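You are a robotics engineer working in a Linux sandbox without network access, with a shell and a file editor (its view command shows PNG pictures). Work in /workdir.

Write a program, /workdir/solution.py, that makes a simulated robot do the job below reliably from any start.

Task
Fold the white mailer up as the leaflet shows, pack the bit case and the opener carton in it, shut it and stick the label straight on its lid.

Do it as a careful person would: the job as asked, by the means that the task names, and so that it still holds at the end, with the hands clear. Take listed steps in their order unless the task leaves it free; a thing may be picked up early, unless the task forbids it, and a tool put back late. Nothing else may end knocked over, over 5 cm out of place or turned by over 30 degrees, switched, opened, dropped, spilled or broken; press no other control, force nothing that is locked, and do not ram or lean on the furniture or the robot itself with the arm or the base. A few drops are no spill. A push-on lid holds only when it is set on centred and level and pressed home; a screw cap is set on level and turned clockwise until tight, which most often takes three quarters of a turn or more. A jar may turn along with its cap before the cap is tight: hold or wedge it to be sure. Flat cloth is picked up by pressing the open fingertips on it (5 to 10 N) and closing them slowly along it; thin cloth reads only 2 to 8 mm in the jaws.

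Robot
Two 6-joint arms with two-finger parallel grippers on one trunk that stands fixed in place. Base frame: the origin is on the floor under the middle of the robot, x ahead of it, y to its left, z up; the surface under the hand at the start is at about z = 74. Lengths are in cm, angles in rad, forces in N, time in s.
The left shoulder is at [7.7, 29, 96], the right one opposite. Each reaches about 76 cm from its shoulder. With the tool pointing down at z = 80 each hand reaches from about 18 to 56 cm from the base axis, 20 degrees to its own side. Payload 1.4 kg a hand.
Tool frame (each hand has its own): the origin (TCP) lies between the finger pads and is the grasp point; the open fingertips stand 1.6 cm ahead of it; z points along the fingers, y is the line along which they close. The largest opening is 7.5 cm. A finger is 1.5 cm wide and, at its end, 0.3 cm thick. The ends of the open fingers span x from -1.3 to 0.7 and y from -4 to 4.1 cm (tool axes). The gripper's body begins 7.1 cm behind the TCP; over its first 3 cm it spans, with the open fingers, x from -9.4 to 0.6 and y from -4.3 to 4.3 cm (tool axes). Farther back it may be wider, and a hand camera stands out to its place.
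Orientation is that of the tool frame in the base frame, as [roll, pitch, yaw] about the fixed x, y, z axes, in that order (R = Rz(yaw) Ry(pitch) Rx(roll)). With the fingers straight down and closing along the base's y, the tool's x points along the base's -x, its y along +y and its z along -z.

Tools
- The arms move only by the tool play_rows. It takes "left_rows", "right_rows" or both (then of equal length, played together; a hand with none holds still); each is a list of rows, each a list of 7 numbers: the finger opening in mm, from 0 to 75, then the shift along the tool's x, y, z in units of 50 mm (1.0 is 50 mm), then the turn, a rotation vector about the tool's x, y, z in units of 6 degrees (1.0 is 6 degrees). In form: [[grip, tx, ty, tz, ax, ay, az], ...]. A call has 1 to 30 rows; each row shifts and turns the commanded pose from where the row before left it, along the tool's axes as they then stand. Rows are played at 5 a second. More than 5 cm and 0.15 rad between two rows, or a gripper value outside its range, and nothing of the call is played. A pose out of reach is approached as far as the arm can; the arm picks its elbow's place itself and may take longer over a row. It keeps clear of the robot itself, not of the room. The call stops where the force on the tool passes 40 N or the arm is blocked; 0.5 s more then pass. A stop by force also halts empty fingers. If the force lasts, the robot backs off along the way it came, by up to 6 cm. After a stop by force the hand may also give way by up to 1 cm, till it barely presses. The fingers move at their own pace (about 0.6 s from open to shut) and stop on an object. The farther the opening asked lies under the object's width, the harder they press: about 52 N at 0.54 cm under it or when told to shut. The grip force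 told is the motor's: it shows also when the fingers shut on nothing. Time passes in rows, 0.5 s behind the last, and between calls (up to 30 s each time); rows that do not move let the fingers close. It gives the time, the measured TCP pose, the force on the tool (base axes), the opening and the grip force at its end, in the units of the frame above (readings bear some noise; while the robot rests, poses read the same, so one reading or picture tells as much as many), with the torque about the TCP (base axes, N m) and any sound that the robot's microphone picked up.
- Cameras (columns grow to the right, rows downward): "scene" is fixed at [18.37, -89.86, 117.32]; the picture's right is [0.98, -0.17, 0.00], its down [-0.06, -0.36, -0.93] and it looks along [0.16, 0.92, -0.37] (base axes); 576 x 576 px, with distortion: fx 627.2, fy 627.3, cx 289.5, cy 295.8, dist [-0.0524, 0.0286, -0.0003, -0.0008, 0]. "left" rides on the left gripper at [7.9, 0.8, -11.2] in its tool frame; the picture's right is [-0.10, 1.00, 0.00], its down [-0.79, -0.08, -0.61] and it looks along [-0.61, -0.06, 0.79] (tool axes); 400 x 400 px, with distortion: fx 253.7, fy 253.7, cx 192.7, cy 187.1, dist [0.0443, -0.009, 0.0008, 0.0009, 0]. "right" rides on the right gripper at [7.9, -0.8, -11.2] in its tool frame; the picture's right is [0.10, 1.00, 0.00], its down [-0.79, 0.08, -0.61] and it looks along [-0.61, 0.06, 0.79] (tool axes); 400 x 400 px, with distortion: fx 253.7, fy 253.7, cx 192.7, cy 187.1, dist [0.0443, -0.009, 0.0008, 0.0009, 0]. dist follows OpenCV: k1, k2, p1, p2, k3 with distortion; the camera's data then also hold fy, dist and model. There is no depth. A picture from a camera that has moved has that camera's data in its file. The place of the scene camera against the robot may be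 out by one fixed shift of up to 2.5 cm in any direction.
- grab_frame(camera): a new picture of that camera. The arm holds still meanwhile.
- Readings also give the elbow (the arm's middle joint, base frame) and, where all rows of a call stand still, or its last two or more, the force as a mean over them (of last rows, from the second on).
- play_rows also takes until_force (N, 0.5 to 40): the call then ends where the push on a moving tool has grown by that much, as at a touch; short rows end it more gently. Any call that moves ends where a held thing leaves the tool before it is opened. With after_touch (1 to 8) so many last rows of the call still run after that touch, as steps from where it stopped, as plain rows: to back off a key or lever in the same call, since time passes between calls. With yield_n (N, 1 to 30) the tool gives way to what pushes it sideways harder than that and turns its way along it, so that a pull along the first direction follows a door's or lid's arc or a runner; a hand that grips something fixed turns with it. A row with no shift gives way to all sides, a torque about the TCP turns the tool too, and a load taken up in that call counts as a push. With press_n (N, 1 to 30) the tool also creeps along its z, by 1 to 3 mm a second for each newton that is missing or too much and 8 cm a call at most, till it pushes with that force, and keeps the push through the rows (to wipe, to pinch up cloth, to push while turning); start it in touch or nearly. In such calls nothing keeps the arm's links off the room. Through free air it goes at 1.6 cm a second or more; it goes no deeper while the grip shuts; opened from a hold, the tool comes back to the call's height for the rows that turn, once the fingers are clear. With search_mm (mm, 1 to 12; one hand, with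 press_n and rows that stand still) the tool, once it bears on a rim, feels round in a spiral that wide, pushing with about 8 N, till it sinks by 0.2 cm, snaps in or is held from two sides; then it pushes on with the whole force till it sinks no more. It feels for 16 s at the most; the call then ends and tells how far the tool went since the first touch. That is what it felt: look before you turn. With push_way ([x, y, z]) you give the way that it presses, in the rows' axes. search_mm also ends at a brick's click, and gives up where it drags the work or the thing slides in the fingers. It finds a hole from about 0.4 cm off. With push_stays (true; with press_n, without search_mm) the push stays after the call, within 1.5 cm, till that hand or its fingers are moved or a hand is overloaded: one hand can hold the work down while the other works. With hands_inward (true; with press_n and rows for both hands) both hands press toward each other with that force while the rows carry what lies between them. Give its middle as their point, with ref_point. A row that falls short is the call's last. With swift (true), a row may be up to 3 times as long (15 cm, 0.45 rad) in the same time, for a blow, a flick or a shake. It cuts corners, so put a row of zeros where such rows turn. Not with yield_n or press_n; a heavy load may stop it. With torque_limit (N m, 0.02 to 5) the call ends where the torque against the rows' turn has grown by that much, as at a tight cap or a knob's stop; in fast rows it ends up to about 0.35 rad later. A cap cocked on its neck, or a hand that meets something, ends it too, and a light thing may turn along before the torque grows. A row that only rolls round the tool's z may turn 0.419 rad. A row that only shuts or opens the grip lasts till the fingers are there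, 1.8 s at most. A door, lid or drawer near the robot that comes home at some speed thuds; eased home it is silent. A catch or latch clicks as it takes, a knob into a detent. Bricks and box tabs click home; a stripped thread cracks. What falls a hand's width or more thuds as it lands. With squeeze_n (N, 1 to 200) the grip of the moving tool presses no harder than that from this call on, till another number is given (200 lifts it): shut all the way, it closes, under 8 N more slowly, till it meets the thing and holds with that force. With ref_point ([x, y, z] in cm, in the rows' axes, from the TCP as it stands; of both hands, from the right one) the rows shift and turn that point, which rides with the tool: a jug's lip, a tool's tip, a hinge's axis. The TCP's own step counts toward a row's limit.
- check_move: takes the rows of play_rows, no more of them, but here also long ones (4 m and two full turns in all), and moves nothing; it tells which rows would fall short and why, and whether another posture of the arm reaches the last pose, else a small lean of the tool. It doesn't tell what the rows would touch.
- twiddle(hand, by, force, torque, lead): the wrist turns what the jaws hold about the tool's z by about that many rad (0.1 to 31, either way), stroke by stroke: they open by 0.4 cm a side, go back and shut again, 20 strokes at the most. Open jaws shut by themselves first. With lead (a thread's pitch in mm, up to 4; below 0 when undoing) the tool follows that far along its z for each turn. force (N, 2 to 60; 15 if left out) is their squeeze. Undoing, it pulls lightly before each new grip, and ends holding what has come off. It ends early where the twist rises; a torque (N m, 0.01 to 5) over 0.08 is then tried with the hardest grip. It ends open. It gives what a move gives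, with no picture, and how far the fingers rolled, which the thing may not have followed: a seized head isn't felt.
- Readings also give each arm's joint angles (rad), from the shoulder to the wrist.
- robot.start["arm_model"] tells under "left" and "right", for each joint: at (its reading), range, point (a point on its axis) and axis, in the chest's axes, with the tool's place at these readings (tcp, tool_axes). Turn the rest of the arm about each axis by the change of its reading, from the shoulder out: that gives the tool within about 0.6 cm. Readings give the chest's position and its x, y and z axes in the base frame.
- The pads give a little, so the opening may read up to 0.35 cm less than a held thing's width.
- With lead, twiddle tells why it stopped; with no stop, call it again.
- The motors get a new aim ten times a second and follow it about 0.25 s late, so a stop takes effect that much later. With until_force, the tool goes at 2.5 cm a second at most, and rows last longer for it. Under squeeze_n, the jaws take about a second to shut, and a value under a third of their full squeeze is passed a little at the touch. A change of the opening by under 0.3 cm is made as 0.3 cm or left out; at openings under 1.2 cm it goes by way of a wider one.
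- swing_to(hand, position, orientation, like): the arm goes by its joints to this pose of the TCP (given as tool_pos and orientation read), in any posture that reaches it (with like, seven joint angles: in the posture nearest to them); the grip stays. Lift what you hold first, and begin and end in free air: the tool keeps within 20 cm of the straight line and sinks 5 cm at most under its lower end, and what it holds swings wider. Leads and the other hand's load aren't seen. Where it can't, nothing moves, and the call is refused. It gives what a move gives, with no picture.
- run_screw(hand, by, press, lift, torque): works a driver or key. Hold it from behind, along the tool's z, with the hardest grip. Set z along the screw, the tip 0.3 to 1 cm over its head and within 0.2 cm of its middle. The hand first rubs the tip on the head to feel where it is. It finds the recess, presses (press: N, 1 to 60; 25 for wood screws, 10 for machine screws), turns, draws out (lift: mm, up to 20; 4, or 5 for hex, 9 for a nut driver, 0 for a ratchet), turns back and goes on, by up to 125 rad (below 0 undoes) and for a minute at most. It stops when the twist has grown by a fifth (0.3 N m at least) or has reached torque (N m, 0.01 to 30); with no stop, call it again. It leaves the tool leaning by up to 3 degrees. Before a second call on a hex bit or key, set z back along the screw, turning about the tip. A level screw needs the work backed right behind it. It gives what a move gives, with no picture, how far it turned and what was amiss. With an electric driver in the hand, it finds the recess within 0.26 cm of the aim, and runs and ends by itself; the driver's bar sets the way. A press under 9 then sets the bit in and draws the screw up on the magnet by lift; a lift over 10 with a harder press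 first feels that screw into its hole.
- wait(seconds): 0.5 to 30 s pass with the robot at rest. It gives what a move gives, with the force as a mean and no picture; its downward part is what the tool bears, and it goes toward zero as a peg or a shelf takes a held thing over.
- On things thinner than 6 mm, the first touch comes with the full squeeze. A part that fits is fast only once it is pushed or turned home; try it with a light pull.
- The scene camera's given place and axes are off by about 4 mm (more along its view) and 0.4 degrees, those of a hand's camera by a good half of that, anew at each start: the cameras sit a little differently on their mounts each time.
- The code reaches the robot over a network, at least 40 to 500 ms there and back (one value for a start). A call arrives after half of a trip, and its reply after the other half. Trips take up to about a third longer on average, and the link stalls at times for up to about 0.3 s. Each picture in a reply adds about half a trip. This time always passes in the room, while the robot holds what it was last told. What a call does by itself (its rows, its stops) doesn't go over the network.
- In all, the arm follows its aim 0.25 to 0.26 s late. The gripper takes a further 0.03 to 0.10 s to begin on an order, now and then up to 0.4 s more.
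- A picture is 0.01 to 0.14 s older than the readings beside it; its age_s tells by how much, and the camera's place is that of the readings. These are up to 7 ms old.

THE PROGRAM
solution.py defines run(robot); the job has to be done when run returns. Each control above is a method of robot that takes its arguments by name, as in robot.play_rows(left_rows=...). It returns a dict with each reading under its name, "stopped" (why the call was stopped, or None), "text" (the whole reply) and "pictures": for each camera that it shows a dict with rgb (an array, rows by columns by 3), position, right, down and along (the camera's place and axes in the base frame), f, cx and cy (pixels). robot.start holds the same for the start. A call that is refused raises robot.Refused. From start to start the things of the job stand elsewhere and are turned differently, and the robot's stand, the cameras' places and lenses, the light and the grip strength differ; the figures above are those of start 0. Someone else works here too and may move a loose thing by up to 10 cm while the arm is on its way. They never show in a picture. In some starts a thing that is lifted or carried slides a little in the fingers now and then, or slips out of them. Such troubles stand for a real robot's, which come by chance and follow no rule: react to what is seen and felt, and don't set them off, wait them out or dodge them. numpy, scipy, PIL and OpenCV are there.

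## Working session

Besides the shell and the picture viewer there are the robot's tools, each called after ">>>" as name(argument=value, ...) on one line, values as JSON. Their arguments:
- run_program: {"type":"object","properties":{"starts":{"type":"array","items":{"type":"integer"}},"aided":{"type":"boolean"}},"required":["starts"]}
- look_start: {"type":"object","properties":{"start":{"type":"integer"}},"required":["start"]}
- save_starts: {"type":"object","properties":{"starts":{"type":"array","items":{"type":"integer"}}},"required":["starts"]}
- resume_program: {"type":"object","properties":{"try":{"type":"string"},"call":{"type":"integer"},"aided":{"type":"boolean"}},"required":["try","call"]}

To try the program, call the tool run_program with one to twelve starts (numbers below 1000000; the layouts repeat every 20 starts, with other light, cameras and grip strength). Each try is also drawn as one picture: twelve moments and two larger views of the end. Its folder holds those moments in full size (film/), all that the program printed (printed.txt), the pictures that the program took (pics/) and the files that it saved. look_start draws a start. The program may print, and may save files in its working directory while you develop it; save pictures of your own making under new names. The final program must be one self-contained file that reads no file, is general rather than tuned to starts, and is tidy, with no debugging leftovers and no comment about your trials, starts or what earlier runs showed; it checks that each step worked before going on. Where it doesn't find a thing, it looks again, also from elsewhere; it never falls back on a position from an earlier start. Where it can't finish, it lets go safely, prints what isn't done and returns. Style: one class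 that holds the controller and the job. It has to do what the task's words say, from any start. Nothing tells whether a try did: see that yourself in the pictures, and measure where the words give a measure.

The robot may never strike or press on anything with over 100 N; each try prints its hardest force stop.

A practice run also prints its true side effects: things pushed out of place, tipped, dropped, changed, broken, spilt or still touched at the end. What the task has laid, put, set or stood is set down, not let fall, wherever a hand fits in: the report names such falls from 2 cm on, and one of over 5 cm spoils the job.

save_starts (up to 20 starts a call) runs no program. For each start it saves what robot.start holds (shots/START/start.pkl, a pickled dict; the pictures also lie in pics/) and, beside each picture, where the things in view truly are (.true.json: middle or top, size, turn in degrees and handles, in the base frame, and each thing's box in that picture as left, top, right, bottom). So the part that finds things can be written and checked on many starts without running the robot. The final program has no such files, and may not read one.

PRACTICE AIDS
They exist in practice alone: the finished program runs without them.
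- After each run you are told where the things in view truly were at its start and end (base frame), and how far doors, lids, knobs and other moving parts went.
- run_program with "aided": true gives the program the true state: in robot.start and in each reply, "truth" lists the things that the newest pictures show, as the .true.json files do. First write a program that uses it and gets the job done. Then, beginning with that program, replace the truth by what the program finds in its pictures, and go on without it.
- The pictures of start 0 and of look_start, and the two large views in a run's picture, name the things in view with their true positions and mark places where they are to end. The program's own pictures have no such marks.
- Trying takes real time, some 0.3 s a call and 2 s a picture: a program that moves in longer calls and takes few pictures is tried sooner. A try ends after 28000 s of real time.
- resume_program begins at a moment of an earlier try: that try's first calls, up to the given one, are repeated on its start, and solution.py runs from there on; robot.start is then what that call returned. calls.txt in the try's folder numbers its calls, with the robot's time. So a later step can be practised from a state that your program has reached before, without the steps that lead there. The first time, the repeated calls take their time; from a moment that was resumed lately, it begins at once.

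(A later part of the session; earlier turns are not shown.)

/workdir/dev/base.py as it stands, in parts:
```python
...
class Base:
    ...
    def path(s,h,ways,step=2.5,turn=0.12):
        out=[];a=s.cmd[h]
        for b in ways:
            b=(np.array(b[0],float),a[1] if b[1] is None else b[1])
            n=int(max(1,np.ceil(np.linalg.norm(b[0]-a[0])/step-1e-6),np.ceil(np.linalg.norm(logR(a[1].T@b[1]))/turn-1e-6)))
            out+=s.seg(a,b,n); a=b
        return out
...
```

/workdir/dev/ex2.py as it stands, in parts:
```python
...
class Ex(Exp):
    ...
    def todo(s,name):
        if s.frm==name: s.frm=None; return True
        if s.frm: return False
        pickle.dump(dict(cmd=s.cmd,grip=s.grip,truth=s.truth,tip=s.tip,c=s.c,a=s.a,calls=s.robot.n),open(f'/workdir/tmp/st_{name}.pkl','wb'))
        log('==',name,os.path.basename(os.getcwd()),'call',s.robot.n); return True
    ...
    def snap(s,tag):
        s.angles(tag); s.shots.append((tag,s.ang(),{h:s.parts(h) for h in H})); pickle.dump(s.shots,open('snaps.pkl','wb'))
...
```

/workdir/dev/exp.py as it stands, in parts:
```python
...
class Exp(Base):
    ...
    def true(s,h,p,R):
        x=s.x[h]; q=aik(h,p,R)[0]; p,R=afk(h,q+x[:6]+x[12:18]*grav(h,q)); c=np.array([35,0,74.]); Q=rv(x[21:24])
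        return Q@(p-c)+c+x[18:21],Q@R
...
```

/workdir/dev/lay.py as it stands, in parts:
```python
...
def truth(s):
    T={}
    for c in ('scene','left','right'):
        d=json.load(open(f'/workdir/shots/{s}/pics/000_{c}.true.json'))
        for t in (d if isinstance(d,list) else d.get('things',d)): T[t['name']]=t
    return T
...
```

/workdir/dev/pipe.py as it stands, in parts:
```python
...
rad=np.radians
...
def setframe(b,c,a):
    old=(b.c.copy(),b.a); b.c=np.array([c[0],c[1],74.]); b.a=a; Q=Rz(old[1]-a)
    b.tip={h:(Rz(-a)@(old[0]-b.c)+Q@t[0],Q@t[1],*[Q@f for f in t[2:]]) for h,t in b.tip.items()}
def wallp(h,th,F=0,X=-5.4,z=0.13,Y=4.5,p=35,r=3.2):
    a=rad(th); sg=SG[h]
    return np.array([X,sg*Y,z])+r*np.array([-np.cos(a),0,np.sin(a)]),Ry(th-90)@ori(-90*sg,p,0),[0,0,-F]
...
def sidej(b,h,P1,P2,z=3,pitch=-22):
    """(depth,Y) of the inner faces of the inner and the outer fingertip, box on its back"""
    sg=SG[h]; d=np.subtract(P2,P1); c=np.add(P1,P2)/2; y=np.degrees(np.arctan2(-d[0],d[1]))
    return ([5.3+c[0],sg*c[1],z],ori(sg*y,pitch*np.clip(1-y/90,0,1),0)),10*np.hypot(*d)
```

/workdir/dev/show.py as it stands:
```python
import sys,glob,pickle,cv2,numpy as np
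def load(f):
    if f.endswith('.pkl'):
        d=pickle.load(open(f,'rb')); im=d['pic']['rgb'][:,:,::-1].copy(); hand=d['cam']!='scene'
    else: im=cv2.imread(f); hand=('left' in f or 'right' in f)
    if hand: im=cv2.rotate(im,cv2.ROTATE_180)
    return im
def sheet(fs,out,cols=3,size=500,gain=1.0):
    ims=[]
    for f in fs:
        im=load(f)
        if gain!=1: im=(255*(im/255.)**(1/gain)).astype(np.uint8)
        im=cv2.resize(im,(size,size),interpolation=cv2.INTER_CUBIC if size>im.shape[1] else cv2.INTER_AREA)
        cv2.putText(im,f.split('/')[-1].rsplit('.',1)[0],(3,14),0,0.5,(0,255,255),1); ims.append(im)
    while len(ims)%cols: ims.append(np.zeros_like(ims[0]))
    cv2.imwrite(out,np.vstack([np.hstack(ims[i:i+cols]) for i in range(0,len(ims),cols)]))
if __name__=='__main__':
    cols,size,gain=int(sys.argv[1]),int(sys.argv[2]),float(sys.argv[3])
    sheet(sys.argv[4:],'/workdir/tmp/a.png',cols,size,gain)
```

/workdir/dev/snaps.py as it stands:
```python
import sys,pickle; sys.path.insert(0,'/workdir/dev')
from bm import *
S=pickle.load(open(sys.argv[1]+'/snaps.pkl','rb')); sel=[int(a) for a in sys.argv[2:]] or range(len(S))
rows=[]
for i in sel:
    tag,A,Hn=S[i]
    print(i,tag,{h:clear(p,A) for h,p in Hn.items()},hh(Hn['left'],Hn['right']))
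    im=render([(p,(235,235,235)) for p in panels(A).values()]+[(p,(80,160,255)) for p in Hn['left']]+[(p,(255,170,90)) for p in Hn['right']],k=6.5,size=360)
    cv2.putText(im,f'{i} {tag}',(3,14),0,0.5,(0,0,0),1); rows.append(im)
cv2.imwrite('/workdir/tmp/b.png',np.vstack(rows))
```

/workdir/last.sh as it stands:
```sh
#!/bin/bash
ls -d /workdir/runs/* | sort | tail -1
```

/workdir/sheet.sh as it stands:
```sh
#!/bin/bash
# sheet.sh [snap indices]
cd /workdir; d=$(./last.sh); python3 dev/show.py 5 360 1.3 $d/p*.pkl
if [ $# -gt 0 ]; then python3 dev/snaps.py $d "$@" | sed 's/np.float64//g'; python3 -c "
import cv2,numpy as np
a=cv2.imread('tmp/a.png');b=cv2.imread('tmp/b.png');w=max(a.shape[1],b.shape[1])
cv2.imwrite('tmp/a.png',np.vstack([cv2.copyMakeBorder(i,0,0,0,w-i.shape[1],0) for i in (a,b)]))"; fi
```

```bash
cd /workdir; cat $(./last.sh)/log.txt | tail -42; ./sheet.sh
```

```text
[172.1] right tip [-3.59 -4.45  8.88] err [0.25 0.05 0.15] [ 1. -1. -0.] F [-3. -2. -0.] 0.23
[174.8] right tip [ 3.02 -4.48 12.81] err [ 0.07  0.02 -0.1 ] [ 0. -0. -0.] F [-4. -1.  1.] 0.23
    68 front=54 back=68 Lfear=68 Lbear=73? Louter=43 Ltop=31 Linner=51 | box [3.6 0.1 5.1] 0 66
[178.1] left tip [21.05  4.88  6.  ] err [ 0.05 -0.12  0.  ] [-0.  0. -0.] F [-7.  2. -1.] 0.0
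[179.2] left tip [20.95  2.94  2.08] err [-0.05 -0.06  0.08] [-0.  0. -0.] F [-5.  3.  2.] 0.0
[181.4] left tip [20.74  3.45 -0.13] err [-0.26  0.45 -0.49] [1. 0. 1.] F [-2.  1. 23.] 0.0
    held front=53 back=66 Lfear=68 Lbear=65 Louter=43? Ltop=31? Linner=51 | box [3.5 0.1 5.1] 0 66
[182.5] right tip [ 2.93 -4.53 12.77] err [-0.02 -0.03 -0.14] [ 0. -0. -0.] F [-2. -1. -1.] 3.04
[184.1] right tip [ 5.59 -4.51 17.41] err [-0.02 -0.01 -0.09] [ 0. -0. -0.] F [-5. -2. -1.] 3.04
    free front=52 back=66 Lfear=68 Lbear=65 Louter=43? Ltop=31 Linner=51 | box [3.5 0.1 5.1] 0 66
[187.6] right tip [ 2.91 -3.5  19.73] err [-0.04 -0.    0.04] [ 1. -0.  1.] F [-2. -3. -2.] 6.05
[188.7] right tip [ 1.28 -3.54 15.12] err [-0.19 -0.04  0.01] [0. 0. 0.] F [0. 1. 2.] 6.05
    behind front=52 back=66 Lfear=68 Lbear=65 Louter=43? Ltop=31 Linner=51 | box [3.5 0.1 5.1] 0 66
[191.3] right tip [ 8.49 -3.66 12.52] err [ 0.   -0.16  0.2 ] [ 0. -0. -0.] F [-4. -3.  0.] 6.05
    80 front=65 back=88 Lfear=68 Lbear=84 Louter=43? Ltop=31? Linner=51 | box [5.5 0.1 5.5] 0 88
[193.4] right tip [ 9.25 -3.78 10.53] err [-0.71 -0.28 -0.39] [-0.  1.  0.] F [-3. -1. 20.] 6.05
    roof front=93 back=91 Lfear=88 Lbear=86 Louter=43? Ltop=31? Linner=51 | box [5.8 0.1 5.6] 0 91
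[195.3] left tip [21.05  3.26  3.82] err [ 0.05  0.26 -0.18] [0. 0. 1.] F [-0.  0. -3.] 0.0
[200.3] left tip [19.78 18.39  4.94] err [-0.22  0.39 -0.06] [ 0. -0.  0.] F [ 6. -1. -2.] 7.04
    left front=93 back=93 Lfear=88 Lbear=88 Louter=43 Ltop=31 Linner=51 | box [6.  0.1 5.6] 0 93
== roof 054_start11 call 94
[203.3] left tip [13.61 13.27  3.09] err [0.06 0.02 0.09] [0. 0. 0.] F [ 6.  0. -2.] 7.5
    r front=93 back=93 Lfear=88 Lbear=88 Louter=43 Ltop=31 Linner=51 | box [5.66 0.   5.6 ] 0 93
[204.7] left tip [13.11 12.87  2.85] err [ 0.81  1.07 -0.15] [ 3. -2. -1.] F [6. 5. 2.] 5.91
    r front=93 back=93 Lfear=88 Lbear=88 Louter=43 Ltop=33 Linner=48 | box [5.66 0.   5.6 ] 0 93
[206.0] left tip [12.71 11.85  2.71] err [ 1.06  2.15 -0.29] [ 6. -3. -1.] F [ 0. 10.  6.] 5.13
    r front=93 back=92 Lfear=88 Lbear=88 Louter=50 Ltop=46 Linner=34 | box [ 5.46 -0.1   5.7 ] 1 93
[207.5] left tip [12.05 10.32  2.55] err [ 0.95  2.62 -0.45] [ 7. -3. -2.] F [4. 9. 6.] 4.76
    r front=93 back=92 Lfear=88 Lbear=88 Louter=59 Ltop=50 Linner=39 Router=-2 | box [ 5.16 -0.2   5.7 ] 3 93
[209.0] left tip [11.26  9.55  2.51] err [ 1.16  2.1  -0.49] [ 5. -3. -2.] F [-2.  8.  1.] 4.32
    r front=93 back=92 Lfear=88 Lbear=88 Louter=64 Ltop=53 Linner=53 Router=-3 | box [ 5.06 -0.2   5.7 ] 4 93
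[210.3] left tip [11.02  8.07  2.38] err [ 2.02  0.17 -0.62] [ 1. -5.  0.] F [-0.  3.  2.] 3.22
    r front=93 back=92 Lfear=89 Lbear=89 Louter=68 Ltop=48 Linner=64 Router=-3 | box [ 4.96 -0.3   5.7 ] 5 93
[211.3] left tip [11.02  8.08  2.16] err [ 2.42 -0.47 -0.84] [-1. -6.  1.] F [ 7. -1.  0.] 1.91
    r front=93 back=92 Lfear=89 Lbear=89 Louter=68 Ltop=47 Linner=66 Router=-3 | box [ 4.96 -0.3   5.7 ] 5 93
[212.7] left tip [10.99  8.39  1.83] err [ 2.49 -0.56 -1.17] [-1. -6.  1.] F [10. -3. -1.] 0.85
    r front=93 back=92 Lfear=89 Lbear=89 Louter=68 Ltop=46 Linner=67 Router=-3 | box [ 4.96 -0.3   5.7 ] 5 93
[213.9] left tip [10.94  8.45  2.06] err [ 2.44 -0.5  -0.94] [-1. -6.  0.] F [1. 1. 1.] 0.0
    squeeze front=93 back=92 Lfear=89 Lbear=89 Louter=68 Ltop=46 Linner=67 Router=-3 | box [ 4.96 -0.3   5.7 ] 5 93
[215.5] left tip [11.06  8.45  1.86] err [ 2.56 -0.5  -1.14] [-1. -6.  0.] F [ 8. -1. -1.] 4.0
    open front=93 back=92 Lfear=89 Lbear=89 Louter=68 Ltop=45 Linner=68 Router=-3 | box [ 4.96 -0.3   5.7 ] 5 93
== click 054_start11 call 105
```

View /workdir/tmp/a.png

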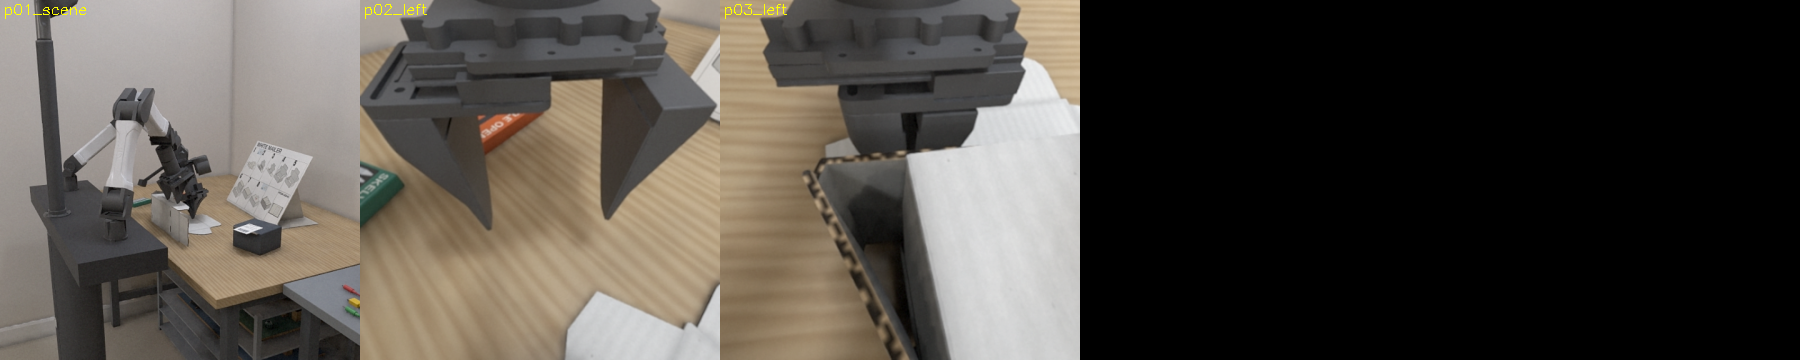

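```bash
cd /workdir; cat > tmp/t1.py <<'E'
import sys,os; sys.path.insert(0,'/workdir/dev'); os.chdir('/workdir/tmp')
from pipe import *
def m(h,c,a,p,o):
    Q=Rz(a); o=Q@o; q,mm=aik(h,np.array([c[0],c[1],74])+Q@p-o@[0,0,1.6],o); return round(np.degrees(mm))
for p,Y in ((35,4.5),(45,3.5),(55,2.5),(62,2)):
  for a in (-15,-25,-35,-45,-55):
    out=[]
    for c in ((26,2),(26,8),(26,14),(30,2),(30,8),(30,14),(34,14)):
        r=min(m(R,c,a,*wallp(R,t+f,0,5.4-10.8*np.cos(rad(t)),0.13+10.8*np.sin(rad(t)),Y=Y,p=p)[:2]) for t,f in ((88,92),(80,80),(70,65),(40,60),(0,90)))
        l=m(L,c,a,np.array([9.,9,3]),ori(0,-21,0))
        out.append(f'{c}:{r:3d},{l:3d}')
    print(p,a,' '.join(out))
E
python3 tmp/t1.py; cat dev/lay.py; python3 - <<'E'
import json,glob
for s in range(20):
    T={}
    for f in glob.glob(f'/workdir/shots/{s}/**/*.true.json',recursive=True):
        d=json.load(open(f)); d=d['things'] if isinstance(d,dict) and 'things' in d else d
        for t in d: T[t['name']]=t
    print(s,' | '.join(f"{n[:6]} {T[n]['centre'][0]:.0f},{T[n]['centre'][1]:.0f},{T[n].get('yaw',0)+(90 if n=='white mailer' else 0):.0f}" if n in T else n[:6]+' ?' for n in ('white mailer','bit case','opener carton','label feeder')))
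E
```

```text
35 -15 (26, 2):-56,  7 (26, 8):-66, 15 (26, 14):-67, 19 (30, 2):-67,-17 (30, 8):-67,  3 (30, 14):-67, 10 (34, 14):-69,-11
35 -25 (26, 2):-39, -3 (26, 8):-45,  9 (26, 14): -1, 16 (30, 2):-53,-27 (30, 8):-66, -8 (30, 14):-67,  5 (34, 14):-67,-20
35 -35 (26, 2):-27,-20 (26, 8): -4,  4 (26, 14):  2, 13 (30, 2):-37,-35 (30, 8):-42,-20 (30, 14):  5,  1 (34, 14):  3,-24
35 -45 (26, 2):-18,-27 (26, 8):-14, -1 (26, 14): -8, 11 (30, 2):-25,-42 (30, 8): -6,-25 (30, 14): -1, -2 (34, 14):  6,-27
35 -55 (26, 2):-30,-33 (26, 8):-26, -8 (26, 14):-19, 11 (30, 2):-20,-47 (30, 8):-17,-28 (30, 14):-11, -3 (34, 14): -4,-27
45 -15 (26, 2):-45,  7 (26, 8):-55, 15 (26, 14):  0, 19 (30, 2):-66,-17 (30, 8):-66,  3 (30, 14):-67, 10 (34, 14):-68,-11
45 -25 (26, 2):-32, -3 (26, 8):  1,  9 (26, 14):  7, 16 (30, 2):-43,-27 (30, 8): -1, -8 (30, 14):  6,  5 (34, 14):  4,-20
45 -35 (26, 2):-13,-20 (26, 8): -9,  4 (26, 14): -3, 13 (30, 2): -4,-35 (30, 8): -1,-20 (30, 14):  4,  1 (34, 14): 11,-24
45 -45 (26, 2):-24,-27 (26, 8):-20, -1 (26, 14):-13, 11 (30, 2):-15,-42 (30, 8):-11,-25 (30, 14): -6, -2 (34, 14):  1,-27
45 -55 (26, 2):-37,-33 (26, 8):-32, -8 (26, 14):-24, 11 (30, 2):-26,-47 (30, 8):-22,-28 (30, 14):-16, -3 (34, 14): -8,-27
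55 -15 (26, 2):-37,  7 (26, 8):  3, 15 (26, 14): 10, 19 (30, 2):-50,-17 (30, 8):  1,  3 (30, 14):  8, 10 (34, 14):  6,-11
55 -25 (26, 2): -8, -3 (26, 8): -4,  9 (26, 14):  2, 16 (30, 2):  0,-27 (30, 8):  3, -8 (30, 14):  9,  5 (34, 14): 15,-20
55 -35 (26, 2):-18,-20 (26, 8):-14,  4 (26, 14): -8, 13 (30, 2):-10,-35 (30, 8): -6,-20 (30, 14): -1,  1 (34, 14):  6,-24
55 -45 (26, 2):-30,-27 (26, 8):-25, -1 (26, 14):-18, 11 (30, 2):-20,-42 (30, 8):-16,-25 (30, 14):-10, -2 (34, 14): -3,-27
55 -55 (26, 2):-45,-33 (26, 8):-37, -8 (26, 14):-28, 11 (30, 2):-32,-47 (30, 8):-27,-28 (30, 14):-20, -3 (34, 14):-12,-27
62 -15 (26, 2): -3,  7 (26, 8):  1, 15 (26, 14):  7, 19 (30, 2):  1,-17 (30, 8):  8,  3 (30, 14): 14, 10 (34, 14): 13,-11
62 -25 (26, 2):-13, -3 (26, 8): -8,  9 (26, 14): -2, 16 (30, 2): -4,-27 (30, 8): -1, -8 (30, 14):  5,  5 (34, 14): 12,-20
62 -35 (26, 2):-23,-20 (26, 8):-18,  4 (26, 14):-11, 13 (30, 2):-14,-35 (30, 8):-10,-20 (30, 14): -4,  1 (34, 14):  3,-24
62 -45 (26, 2):-35,-27 (26, 8):-29, -1 (26, 14):-21, 11 (30, 2):-25,-42 (30, 8):-20,-25 (30, 14):-13, -2 (34, 14): -6,-27
62 -55 (26, 2):-50,-33 (26, 8):-41, -8 (26, 14):-30, 11 (30, 2):-37,-47 (30, 8):-31,-28 (30, 14):-22, -3 (34, 14):-15,-27
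import sys; sys.path.insert(0,'/workdir/dev')
from flat import *
import pickle,json,glob
def truth(s):
    T={}
    for c in ('scene','left','right'):
        d=json.load(open(f'/workdir/shots/{s}/pics/000_{c}.true.json'))
        for t in (d if isinstance(d,list) else d.get('things',d)): T[t['name']]=t
    return T
def rect(t):
    a,b=t['size'][:2]; return np.array([[a,b,0],[a,-b,0],[-a,-b,0],[-a,b,0]])/2@Rz(t['yaw']).T+t['centre']
if __name__=='__main__':
  ims=[]
  for s in range(20):
    T=truth(s); m=T['white mailer']; c=np.array([*m['centre'][:2],74]); a=(m['yaw']+180)%180-90
    im=np.full((260,380,3),255,np.uint8); k=3.2
    px=lambda P:np.c_[190-P[:,1]*k,260-P[:,0]*k].astype(np.int32)
    cv2.polylines(im,[px(np.c_[POLY,np.zeros(len(POLY))]@Rz(a).T+c)],True,(0,0,0))
    txt=[]
    for n,col in (('bit case',(0,150,0)),('opener carton',(0,100,255)),('label',(255,0,0))):
        if n in T:
            cv2.polylines(im,[px(rect(T[n]))],True,col); txt.append((n[:3],((T[n]['centre']-c)@Rz(a))[:2].round(),round(T[n]['yaw']-a)))
    if 'label' in T:
        l=T['label']; f=dict(size=[12,11.8],yaw=l['yaw'],centre=np.array(l['centre'])+Rz(l['yaw'])@[0,4.3,0]); cv2.polylines(im,[px(rect(f))],True,(80,80,80))
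    cv2.line(im,(0,int(260-14*k)),(380,int(260-14*k)),(0,0,255)); cv2.line(im,(0,int(260-38*k)),(380,int(260-38*k)),(200,200,255)); cv2.line(im,(190,0),(190,260),(200,200,255))
    cv2.putText(im,f'{s} x{c[0]:.0f} y{c[1]:.0f} a{a:.0f}',(3,14),0,0.5,(0,0,0),1); cv2.rectangle(im,(0,0),(379,259),(0,0,0)); ims.append(im); print(s,c[:2],a,*txt)
  cv2.imwrite('/workdir/tmp/a.png',np.vstack([np.hstack(ims[i:i+5]) for i in range(0,20,5)]))
0 white  29,-3,9 | bit ca 27,32,56 | opener 38,28,87 | label  ?
1 white  26,-4,-25 | bit ca 33,34,139 | opener 44,27,86 | label  ?
2 white  30,-7,5 | bit ca 33,30,-5 | opener 50,23,141 | label  ?
3 white  37,-8,-8 | bit ca 38,34,-5 | opener 53,39,30 | label  ?
4 white  35,1,-15 | bit ca 34,47,90 | opener 46,48,102 | label  ?
5 white  28,-5,1 | bit ca 30,33,9 | opener 42,26,65 | label  ?
6 white  41,2,-9 | bit ca 47,39,10 | opener 61,44,-23 | label  ?
7 white  35,-14,-4 | bit ca 37,23,-102 | opener 48,13,125 | label  ?
8 white  32,-19,-7 | bit ca 28,26,101 | opener 44,16,-174 | label  ?
9 white  33,-11,18 | bit ca 36,20,162 | opener 47,32,83 | label  ?
10 white  28,-0,-3 | bit ca 35,36,27 | opener 41,25,-177 | label  ?
11 white  38,3,3 | bit ca 37,35,-164 | opener 54,36,-175 | label  54,-29,-74
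12 white  39,7,24 | bit ca 44,38,-105 | opener 55,42,43 | label  ?
13 white  29,-16,-1 | bit ca 29,18,-10 | opener 46,14,13 | label  ?
14 white  28,-1,-26 | bit ca 28,39,137 | opener 44,28,78 | label  ?
15 white  43,-1,9 | bit ca 43,35,-88 | opener 55,29,121 | label  ?
16 white  29,-8,-14 | bit ca 33,23,145 | opener 46,33,54 | label  ?
17 white  31,-1,-10 | bit ca 27,29,-17 | opener 44,28,-177 | label  ?
18 white  32,-14,-4 | bit ca 30,27,-120 | opener 44,27,-145 | label  ?
19 white  41,-12,31 | bit ca 46,32,14 | opener 52,23,-169 | label  ?
```

```bash
cd /workdir; python3 dev/lay.py > /dev/null
```

```text
(no output)
```

View /workdir/tmp/a.png

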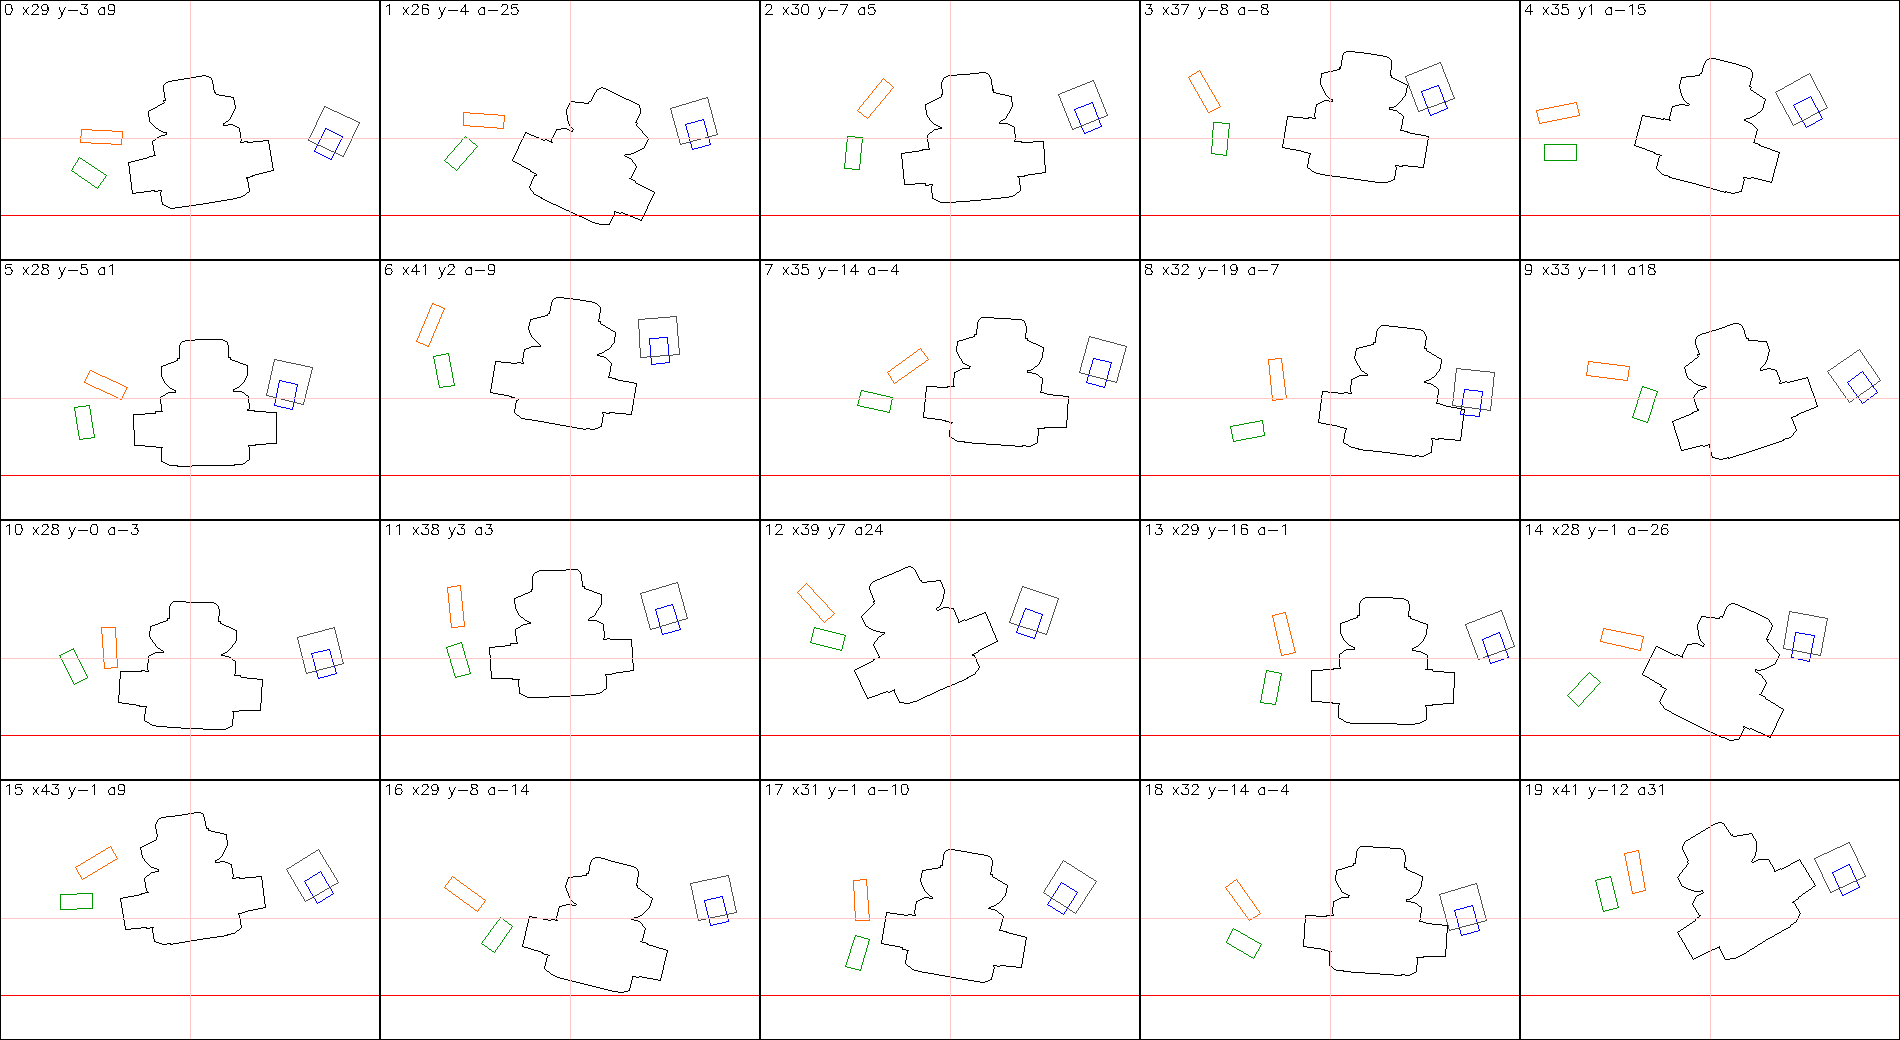

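```bash
cd /workdir; cat > solution.py <<'E'
import sys; sys.path.insert(0,'/workdir/dev')
from pipe import *
def run(robot):
    b=Ex(robot,11,'roof'); b.quiet=('Lwing',); b.lenient=True; b.todo('roof'); h=L
    m=b.truth['back wall']; a=b.truth['white mailer']['yaw']+90; setframe(b,np.array(m['centre'])-Rz(a)@[8.56,0,0],a)
    def O(o,y,r=4.6):
        P2=np.array([r*np.sin(rad(o)),9.33+r*np.cos(rad(o))])+0.13*np.array([-np.cos(rad(o)),np.sin(rad(o))])
        return P2-7.5*np.array([-np.sin(rad(y)),np.cos(rad(y))]),P2
    w,g=sidej(b,L,*O(30,80)); b.mv(L,(w[0]+np.array([3,7,0]),w[1]),w,g=75); b.snap('r')
    for P1,P2 in (O(55,70),O(78,55),O(98,40),((7.2,4.4),(4.5,8.9)),((5.2,4.9),(4.2,9.0)),((3.8,6.0),(3.6,9.1)),((3.3,7.4),(3.3,9.3)),((3.2,8.4),(3.2,9.4))):
        w,g=sidej(b,L,P1,P2); b.mv(L,w,g=min(g,75),step=0.8); b.snap('r')
    b.mv(L,w,g=0); b.snap('squeeze'); b.pic(L)
    b.mv(L,w,g=40); b.snap('open')
    b.todo('click')
E
```

```text
(no output)
```

>>> resume_program(try="054_start11", call=94, aided=true)

```text
start 11: the program ran to its end; ended at 216 s after 12 calls; force stops 0; side effects: swap box front is still touched; swap box left side is still touched; swap box left roll is still touched; swap box left inner is still touched; picture: runs/055_start11/film.png
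truly, at the start (base frame, cm): white mailer middle [37.8, 2.7, 74.1], turned -87.0 degrees; bit case middle [37.4, 34.9, 74.9], turned -164.0 degrees; white mailer inside top [38.2, 2.7, 74.3], turned -87.0 degrees; opener carton middle [54.1, 35.6, 74.9], turned -175.0 degrees; label middle [50.2, -30.5, 81.5], turned -74.0 degrees; white mailer left inner wall middle [36.9, 22.1, 74.1], turned to 0.0 degrees (shut 90.0, open 0.0); white mailer left wall top middle [37.0, 18.6, 74.1], turned to 0.0 degrees (shut 90.0, open 0.0); white mailer left outer wall middle [37.2, 15.1, 74.1], turned to -0.0 degrees (shut 90.0, open 0.0); white mailer left front ear middle [28.8, 13.6, 74.1], turned to -0.0 degrees (shut 90.0, open 0.0); white mailer left back ear middle [45.6, 14.4, 74.1], turned to 0.0 degrees (shut 90.0, open 0.0); white mailer left lid wing middle [54.2, 14.0, 74.1], turned to 0.0 degrees (shut 90.0, open 0.0); white mailer front wall middle [29.3, 2.3, 74.1], turned to 0.0 degrees (shut 90.0, open 0.0); white mailer back wall middle [46.3, 3.1, 74.1], turned to -0.0 degrees (shut 90.0, open 0.0); label feeder middle [54.3, -29.3, 77.7], turned -74.0 degrees; white mailer right inner wall middle [38.7, -16.7, 74.1], turned to 0.0 degrees (shut 90.0, open 0.0); white mailer lid middle [54.7, 3.5, 74.1], turned to -0.0 degrees (shut 90.0, open 0.0)
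truly, at the end (base frame, cm): white mailer middle [33.1, 2.4, 79.6], turned -99.0 degrees; bit case middle [37.0, 35.6, 74.9], turned -159.0 degrees; white mailer inside top [33.2, 2.4, 79.2], turned -99.0 degrees; opener carton middle [54.1, 35.6, 74.9], turned -175.0 degrees; label middle [50.2, -30.5, 81.5], turned -74.0 degrees; white mailer left outer wall middle [37.4, 12.9, 79.6], turned to 58.8 degrees (shut 90.0, open 0.0); white mailer left front ear middle [37.4, 11.0, 82.5], turned to 87.5 degrees (shut 90.0, open 0.0); white mailer left inner wall middle [42.3, 11.4, 79.5], turned to 76.7 degrees (shut 90.0, open 0.0); white mailer left wall top middle [40.6, 14.2, 79.5], turned to 10.5 degrees (shut 90.0, open 0.0); white mailer front wall middle [36.2, 2.0, 84.9], turned to 90.6 degrees (shut 90.0, open 0.0); white mailer right front ear middle [34.4, -9.3, 84.9], turned to 0.1 degrees (shut 90.0, open 0.0); white mailer left lid wing middle [46.0, 11.1, 74.4], turned to 3.4 degrees (shut 90.0, open 0.0); white mailer back wall middle [36.1, 2.0, 74.2], turned to 90.8 degrees (shut 90.0, open 0.0); white mailer right outer wall middle [31.4, -9.9, 79.5], turned to 2.7 degrees (shut 90.0, open 0.0); white mailer lid middle [44.4, 0.8, 74.2], turned to 0.2 degrees (shut 90.0, open 0.0); white mailer right wall top middle [31.0, -13.4, 79.5], turned to 0.0 degrees (shut 90.0, open 0.0)
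truly, parts that move: white mailer left inner wall turns from 90 (shut) to 0 (open) degrees: 0 at the start, 0 to 79.6 on the way, 76.7 at the end; white mailer left wall top turns from 90 (shut) to 0 (open) degrees: 0 at the start, 0 to 33.4 on the way, 10.5 at the end; white mailer left outer wall turns from 90 (shut) to 0 (open) degrees: -0 at the start, -0 to 58.8 on the way, 58.8 at the end; white mailer left front ear turns from 90 (shut) to 0 (open) degrees: -0 at the start, -0 to 88.3 on the way, 87.5 at the end; white mailer left back ear turns from 90 (shut) to 0 (open) degrees: 0 at the start, 0 to 88.3 on the way, 87.6 at the end; white mailer left lid wing turns from 90 (shut) to 0 (open) degrees: 0 at the start, -2.2 to 7 on the way, 3.4 at the end; white mailer front wall turns from 90 (shut) to 0 (open) degrees: 0 at the start, 0 to 92.7 on the way, 90.6 at the end; white mailer back wall turns from 90 (shut) to 0 (open) degrees: -0 at the start, -0 to 92.6 on the way, 90.8 at the end
```

```bash
cd /workdir; cat $(./last.sh)/log.txt | tail -42
```

```text
[203.1] left tip [11.2  12.61  3.06] err [ 0.02 -0.12  0.06] [ 0.  0. -0.] F [ 2. -0. -1.] 7.5
    r front=93 back=93 Lfear=88 Lbear=88 Louter=43 Ltop=31 Linner=51 | box [5.66 0.   5.6 ] 0 93
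[204.5] left tip [11.9  11.4   3.08] err [-0.62  0.61  0.08] [ 2.  2. -0.] F [-6.  4.  2.] 7.5
    r front=93 back=93 Lfear=88 Lbear=88 Louter=43 Ltop=33 Linner=55 | box [5.66 0.   5.7 ] 0 93
[206.0] left tip [11.42 10.2   2.78] err [-1.42  1.94 -0.22] [ 5.  3. -1.] F [-8.  7.  1.] 7.5
    r front=93 back=93 Lfear=88 Lbear=88 Louter=43 Ltop=33 Linner=56 | box [5.66 0.   5.7 ] 0 93
[207.4] left tip [11.03  8.31  2.93] err [-1.25  2.37 -0.07] [ 6.  2. -3.] F [-6. 11.  0.] 7.5
    r front=93 back=92 Lfear=88 Lbear=88 Louter=54 Ltop=25 Linner=51 | box [ 5.86 -0.1   5.7 ] 0 93
[209.0] left tip [10.53  8.28  3.09] err [-0.62  1.63  0.09] [5. 1. 0.] F [-7.  7.  3.] 5.93
    r front=93 back=92 Lfear=88 Lbear=88 Louter=54 Ltop=2 Linner=79 Router=-2 | box [ 6.16 -0.5   5.7 ] -1 93
[210.3] left tip [10.49  8.28  3.32] err [0.49 1.33 0.32] [ 5. -0.  4.] F [0. 8. 6.] 5.91
    r front=92 back=92 lid=3 Lfear=88 Lbear=88 Louter=56 Ltop=8 Linner=80 | box [ 6.26 -0.1   5.9 ] -5 94
[211.5] left tip [10.01  8.3   3.41] err [1.01 0.75 0.41] [ 5. -1.  7.] F [ 2. 11. 10.] 5.87
    r front=91 back=92 Lfear=88 Lbear=88 Louter=58 Ltop=10 Linner=78 Router=3 | box [5.46 0.3  5.7 ] -9 93
[212.6] left tip [9.8  8.37 3.48] err [1.2  0.02 0.48] [ 4. -2.  9.] F [ 6.  9. 10.] 5.82
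    r front=91 back=91 Lfear=88 Lbear=88 Louter=59 Ltop=10 Linner=77 Router=3 | box [5.36 0.3  5.6 ] -9 92
[213.5] left tip [9.74 8.51 3.44] err [ 1.24 -0.39  0.44] [ 4. -2.  8.] F [12.  1. 14.] 5.8
    r front=91 back=91 Lfear=88 Lbear=88 Louter=59 Ltop=10 Linner=77 Router=3 | box [5.26 0.3  5.6 ] -9 91
[214.5] left tip [9.73 8.51 3.44] err [ 1.23 -0.39  0.44] [ 4. -2.  8.] F [13.  1. 13.] 5.8
    squeeze front=91 back=91 Lfear=88 Lbear=88 Louter=59 Ltop=10 Linner=77 Router=3 | box [5.26 0.3  5.6 ] -9 91
[215.7] left tip [9.73 8.51 3.44] err [ 1.23 -0.39  0.44] [ 4. -2.  8.] F [12.  1. 13.] 5.8
    open front=91 back=91 Lfear=88 Lbear=88 Louter=59 Ltop=10 Linner=77 Router=3 | box [5.26 0.3  5.6 ] -9 91
== click 055_start11 call 106
```

```bash
cd /workdir; ls; ls dev; cat solution.py; cat runs/055_start11/log.txt | tail -60
```

```text
crop.sh
dev
last.sh
pics
runs
sheet.sh
shots
solution.py
start0
tmp
__pycache__
base.py
bm.py
cal1.py
cal2.py
cal3.py
cal4.py
cal5.py
cal6.py
chk.py
edge.py
ex2.py
exp.py
flat.py
geo.py
hm.py
kin.py
lay.py
pipe.py
plan.py
show.py
snaps.py
tmpl.py
vis.py
import sys; sys.path.insert(0,'/workdir/dev')
from pipe import *
def run(robot):
    b=Ex(robot,11,'roof'); b.quiet=('Lwing',); b.lenient=True; b.todo('roof'); h=L
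    m=b.truth['back wall']; a=b.truth['white mailer']['yaw']+90; setframe(b,np.array(m['centre'])-Rz(a)@[8.56,0,0],a)
    def O(o,y,r=4.6):
        P2=np.array([r*np.sin(rad(o)),9.33+r*np.cos(rad(o))])+0.13*np.array([-np.cos(rad(o)),np.sin(rad(o))])
        return P2-7.5*np.array([-np.sin(rad(y)),np.cos(rad(y))]),P2
    w,g=sidej(b,L,*O(30,80)); b.mv(L,(w[0]+np.array([3,7,0]),w[1]),w,g=75); b.snap('r')
    for P1,P2 in (O(55,70),O(78,55),O(98,40),((7.2,4.4),(4.5,8.9)),((5.2,4.9),(4.2,9.0)),((3.8,6.0),(3.6,9.1)),((3.3,7.4),(3.3,9.3)),((3.2,8.4),(3.2,9.4))):
        w,g=sidej(b,L,P1,P2); b.mv(L,w,g=min(g,75),step=0.8); b.snap('r')
    b.mv(L,w,g=0); b.snap('squeeze'); b.pic(L)
    b.mv(L,w,g=40); b.snap('open')
    b.todo('click')
[203.1] left tip [11.2  12.61  3.06] err [ 0.02 -0.12  0.06] [ 0.  0. -0.] F [ 2. -0. -1.] 7.5
    r front=93 back=93 Lfear=88 Lbear=88 Louter=43 Ltop=31 Linner=51 | box [5.66 0.   5.6 ] 0 93
[204.5] left tip [11.9  11.4   3.08] err [-0.62  0.61  0.08] [ 2.  2. -0.] F [-6.  4.  2.] 7.5
    r front=93 back=93 Lfear=88 Lbear=88 Louter=43 Ltop=33 Linner=55 | box [5.66 0.   5.7 ] 0 93
[206.0] left tip [11.42 10.2   2.78] err [-1.42  1.94 -0.22] [ 5.  3. -1.] F [-8.  7.  1.] 7.5
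    r front=93 back=93 Lfear=88 Lbear=88 Louter=43 Ltop=33 Linner=56 | box [5.66 0.   5.7 ] 0 93
[207.4] left tip [11.03  8.31  2.93] err [-1.25  2.37 -0.07] [ 6.  2. -3.] F [-6. 11.  0.] 7.5
    r front=93 back=92 Lfear=88 Lbear=88 Louter=54 Ltop=25 Linner=51 | box [ 5.86 -0.1   5.7 ] 0 93
[209.0] left tip [10.53  8.28  3.09] err [-0.62  1.63  0.09] [5. 1. 0.] F [-7.  7.  3.] 5.93
    r front=93 back=92 Lfear=88 Lbear=88 Louter=54 Ltop=2 Linner=79 Router=-2 | box [ 6.16 -0.5   5.7 ] -1 93
[210.3] left tip [10.49  8.28  3.32] err [0.49 1.33 0.32] [ 5. -0.  4.] F [0. 8. 6.] 5.91
    r front=92 back=92 lid=3 Lfear=88 Lbear=88 Louter=56 Ltop=8 Linner=80 | box [ 6.26 -0.1   5.9 ] -5 94
[211.5] left tip [10.01  8.3   3.41] err [1.01 0.75 0.41] [ 5. -1.  7.] F [ 2. 11. 10.] 5.87
    r front=91 back=92 Lfear=88 Lbear=88 Louter=58 Ltop=10 Linner=78 Router=3 | box [5.46 0.3  5.7 ] -9 93
[212.6] left tip [9.8  8.37 3.48] err [1.2  0.02 0.48] [ 4. -2.  9.] F [ 6.  9. 10.] 5.82
    r front=91 back=91 Lfear=88 Lbear=88 Louter=59 Ltop=10 Linner=77 Router=3 | box [5.36 0.3  5.6 ] -9 92
[213.5] left tip [9.74 8.51 3.44] err [ 1.24 -0.39  0.44] [ 4. -2.  8.] F [12.  1. 14.] 5.8
    r front=91 back=91 Lfear=88 Lbear=88 Louter=59 Ltop=10 Linner=77 Router=3 | box [5.26 0.3  5.6 ] -9 91
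[214.5] left tip [9.73 8.51 3.44] err [ 1.23 -0.39  0.44] [ 4. -2.  8.] F [13.  1. 13.] 5.8
    squeeze front=91 back=91 Lfear=88 Lbear=88 Louter=59 Ltop=10 Linner=77 Router=3 | box [5.26 0.3  5.6 ] -9 91
[215.7] left tip [9.73 8.51 3.44] err [ 1.23 -0.39  0.44] [ 4. -2.  8.] F [12.  1. 13.] 5.8
    open front=91 back=91 Lfear=88 Lbear=88 Louter=59 Ltop=10 Linner=77 Router=3 | box [5.26 0.3  5.6 ] -9 91
== click 055_start11 call 106
```

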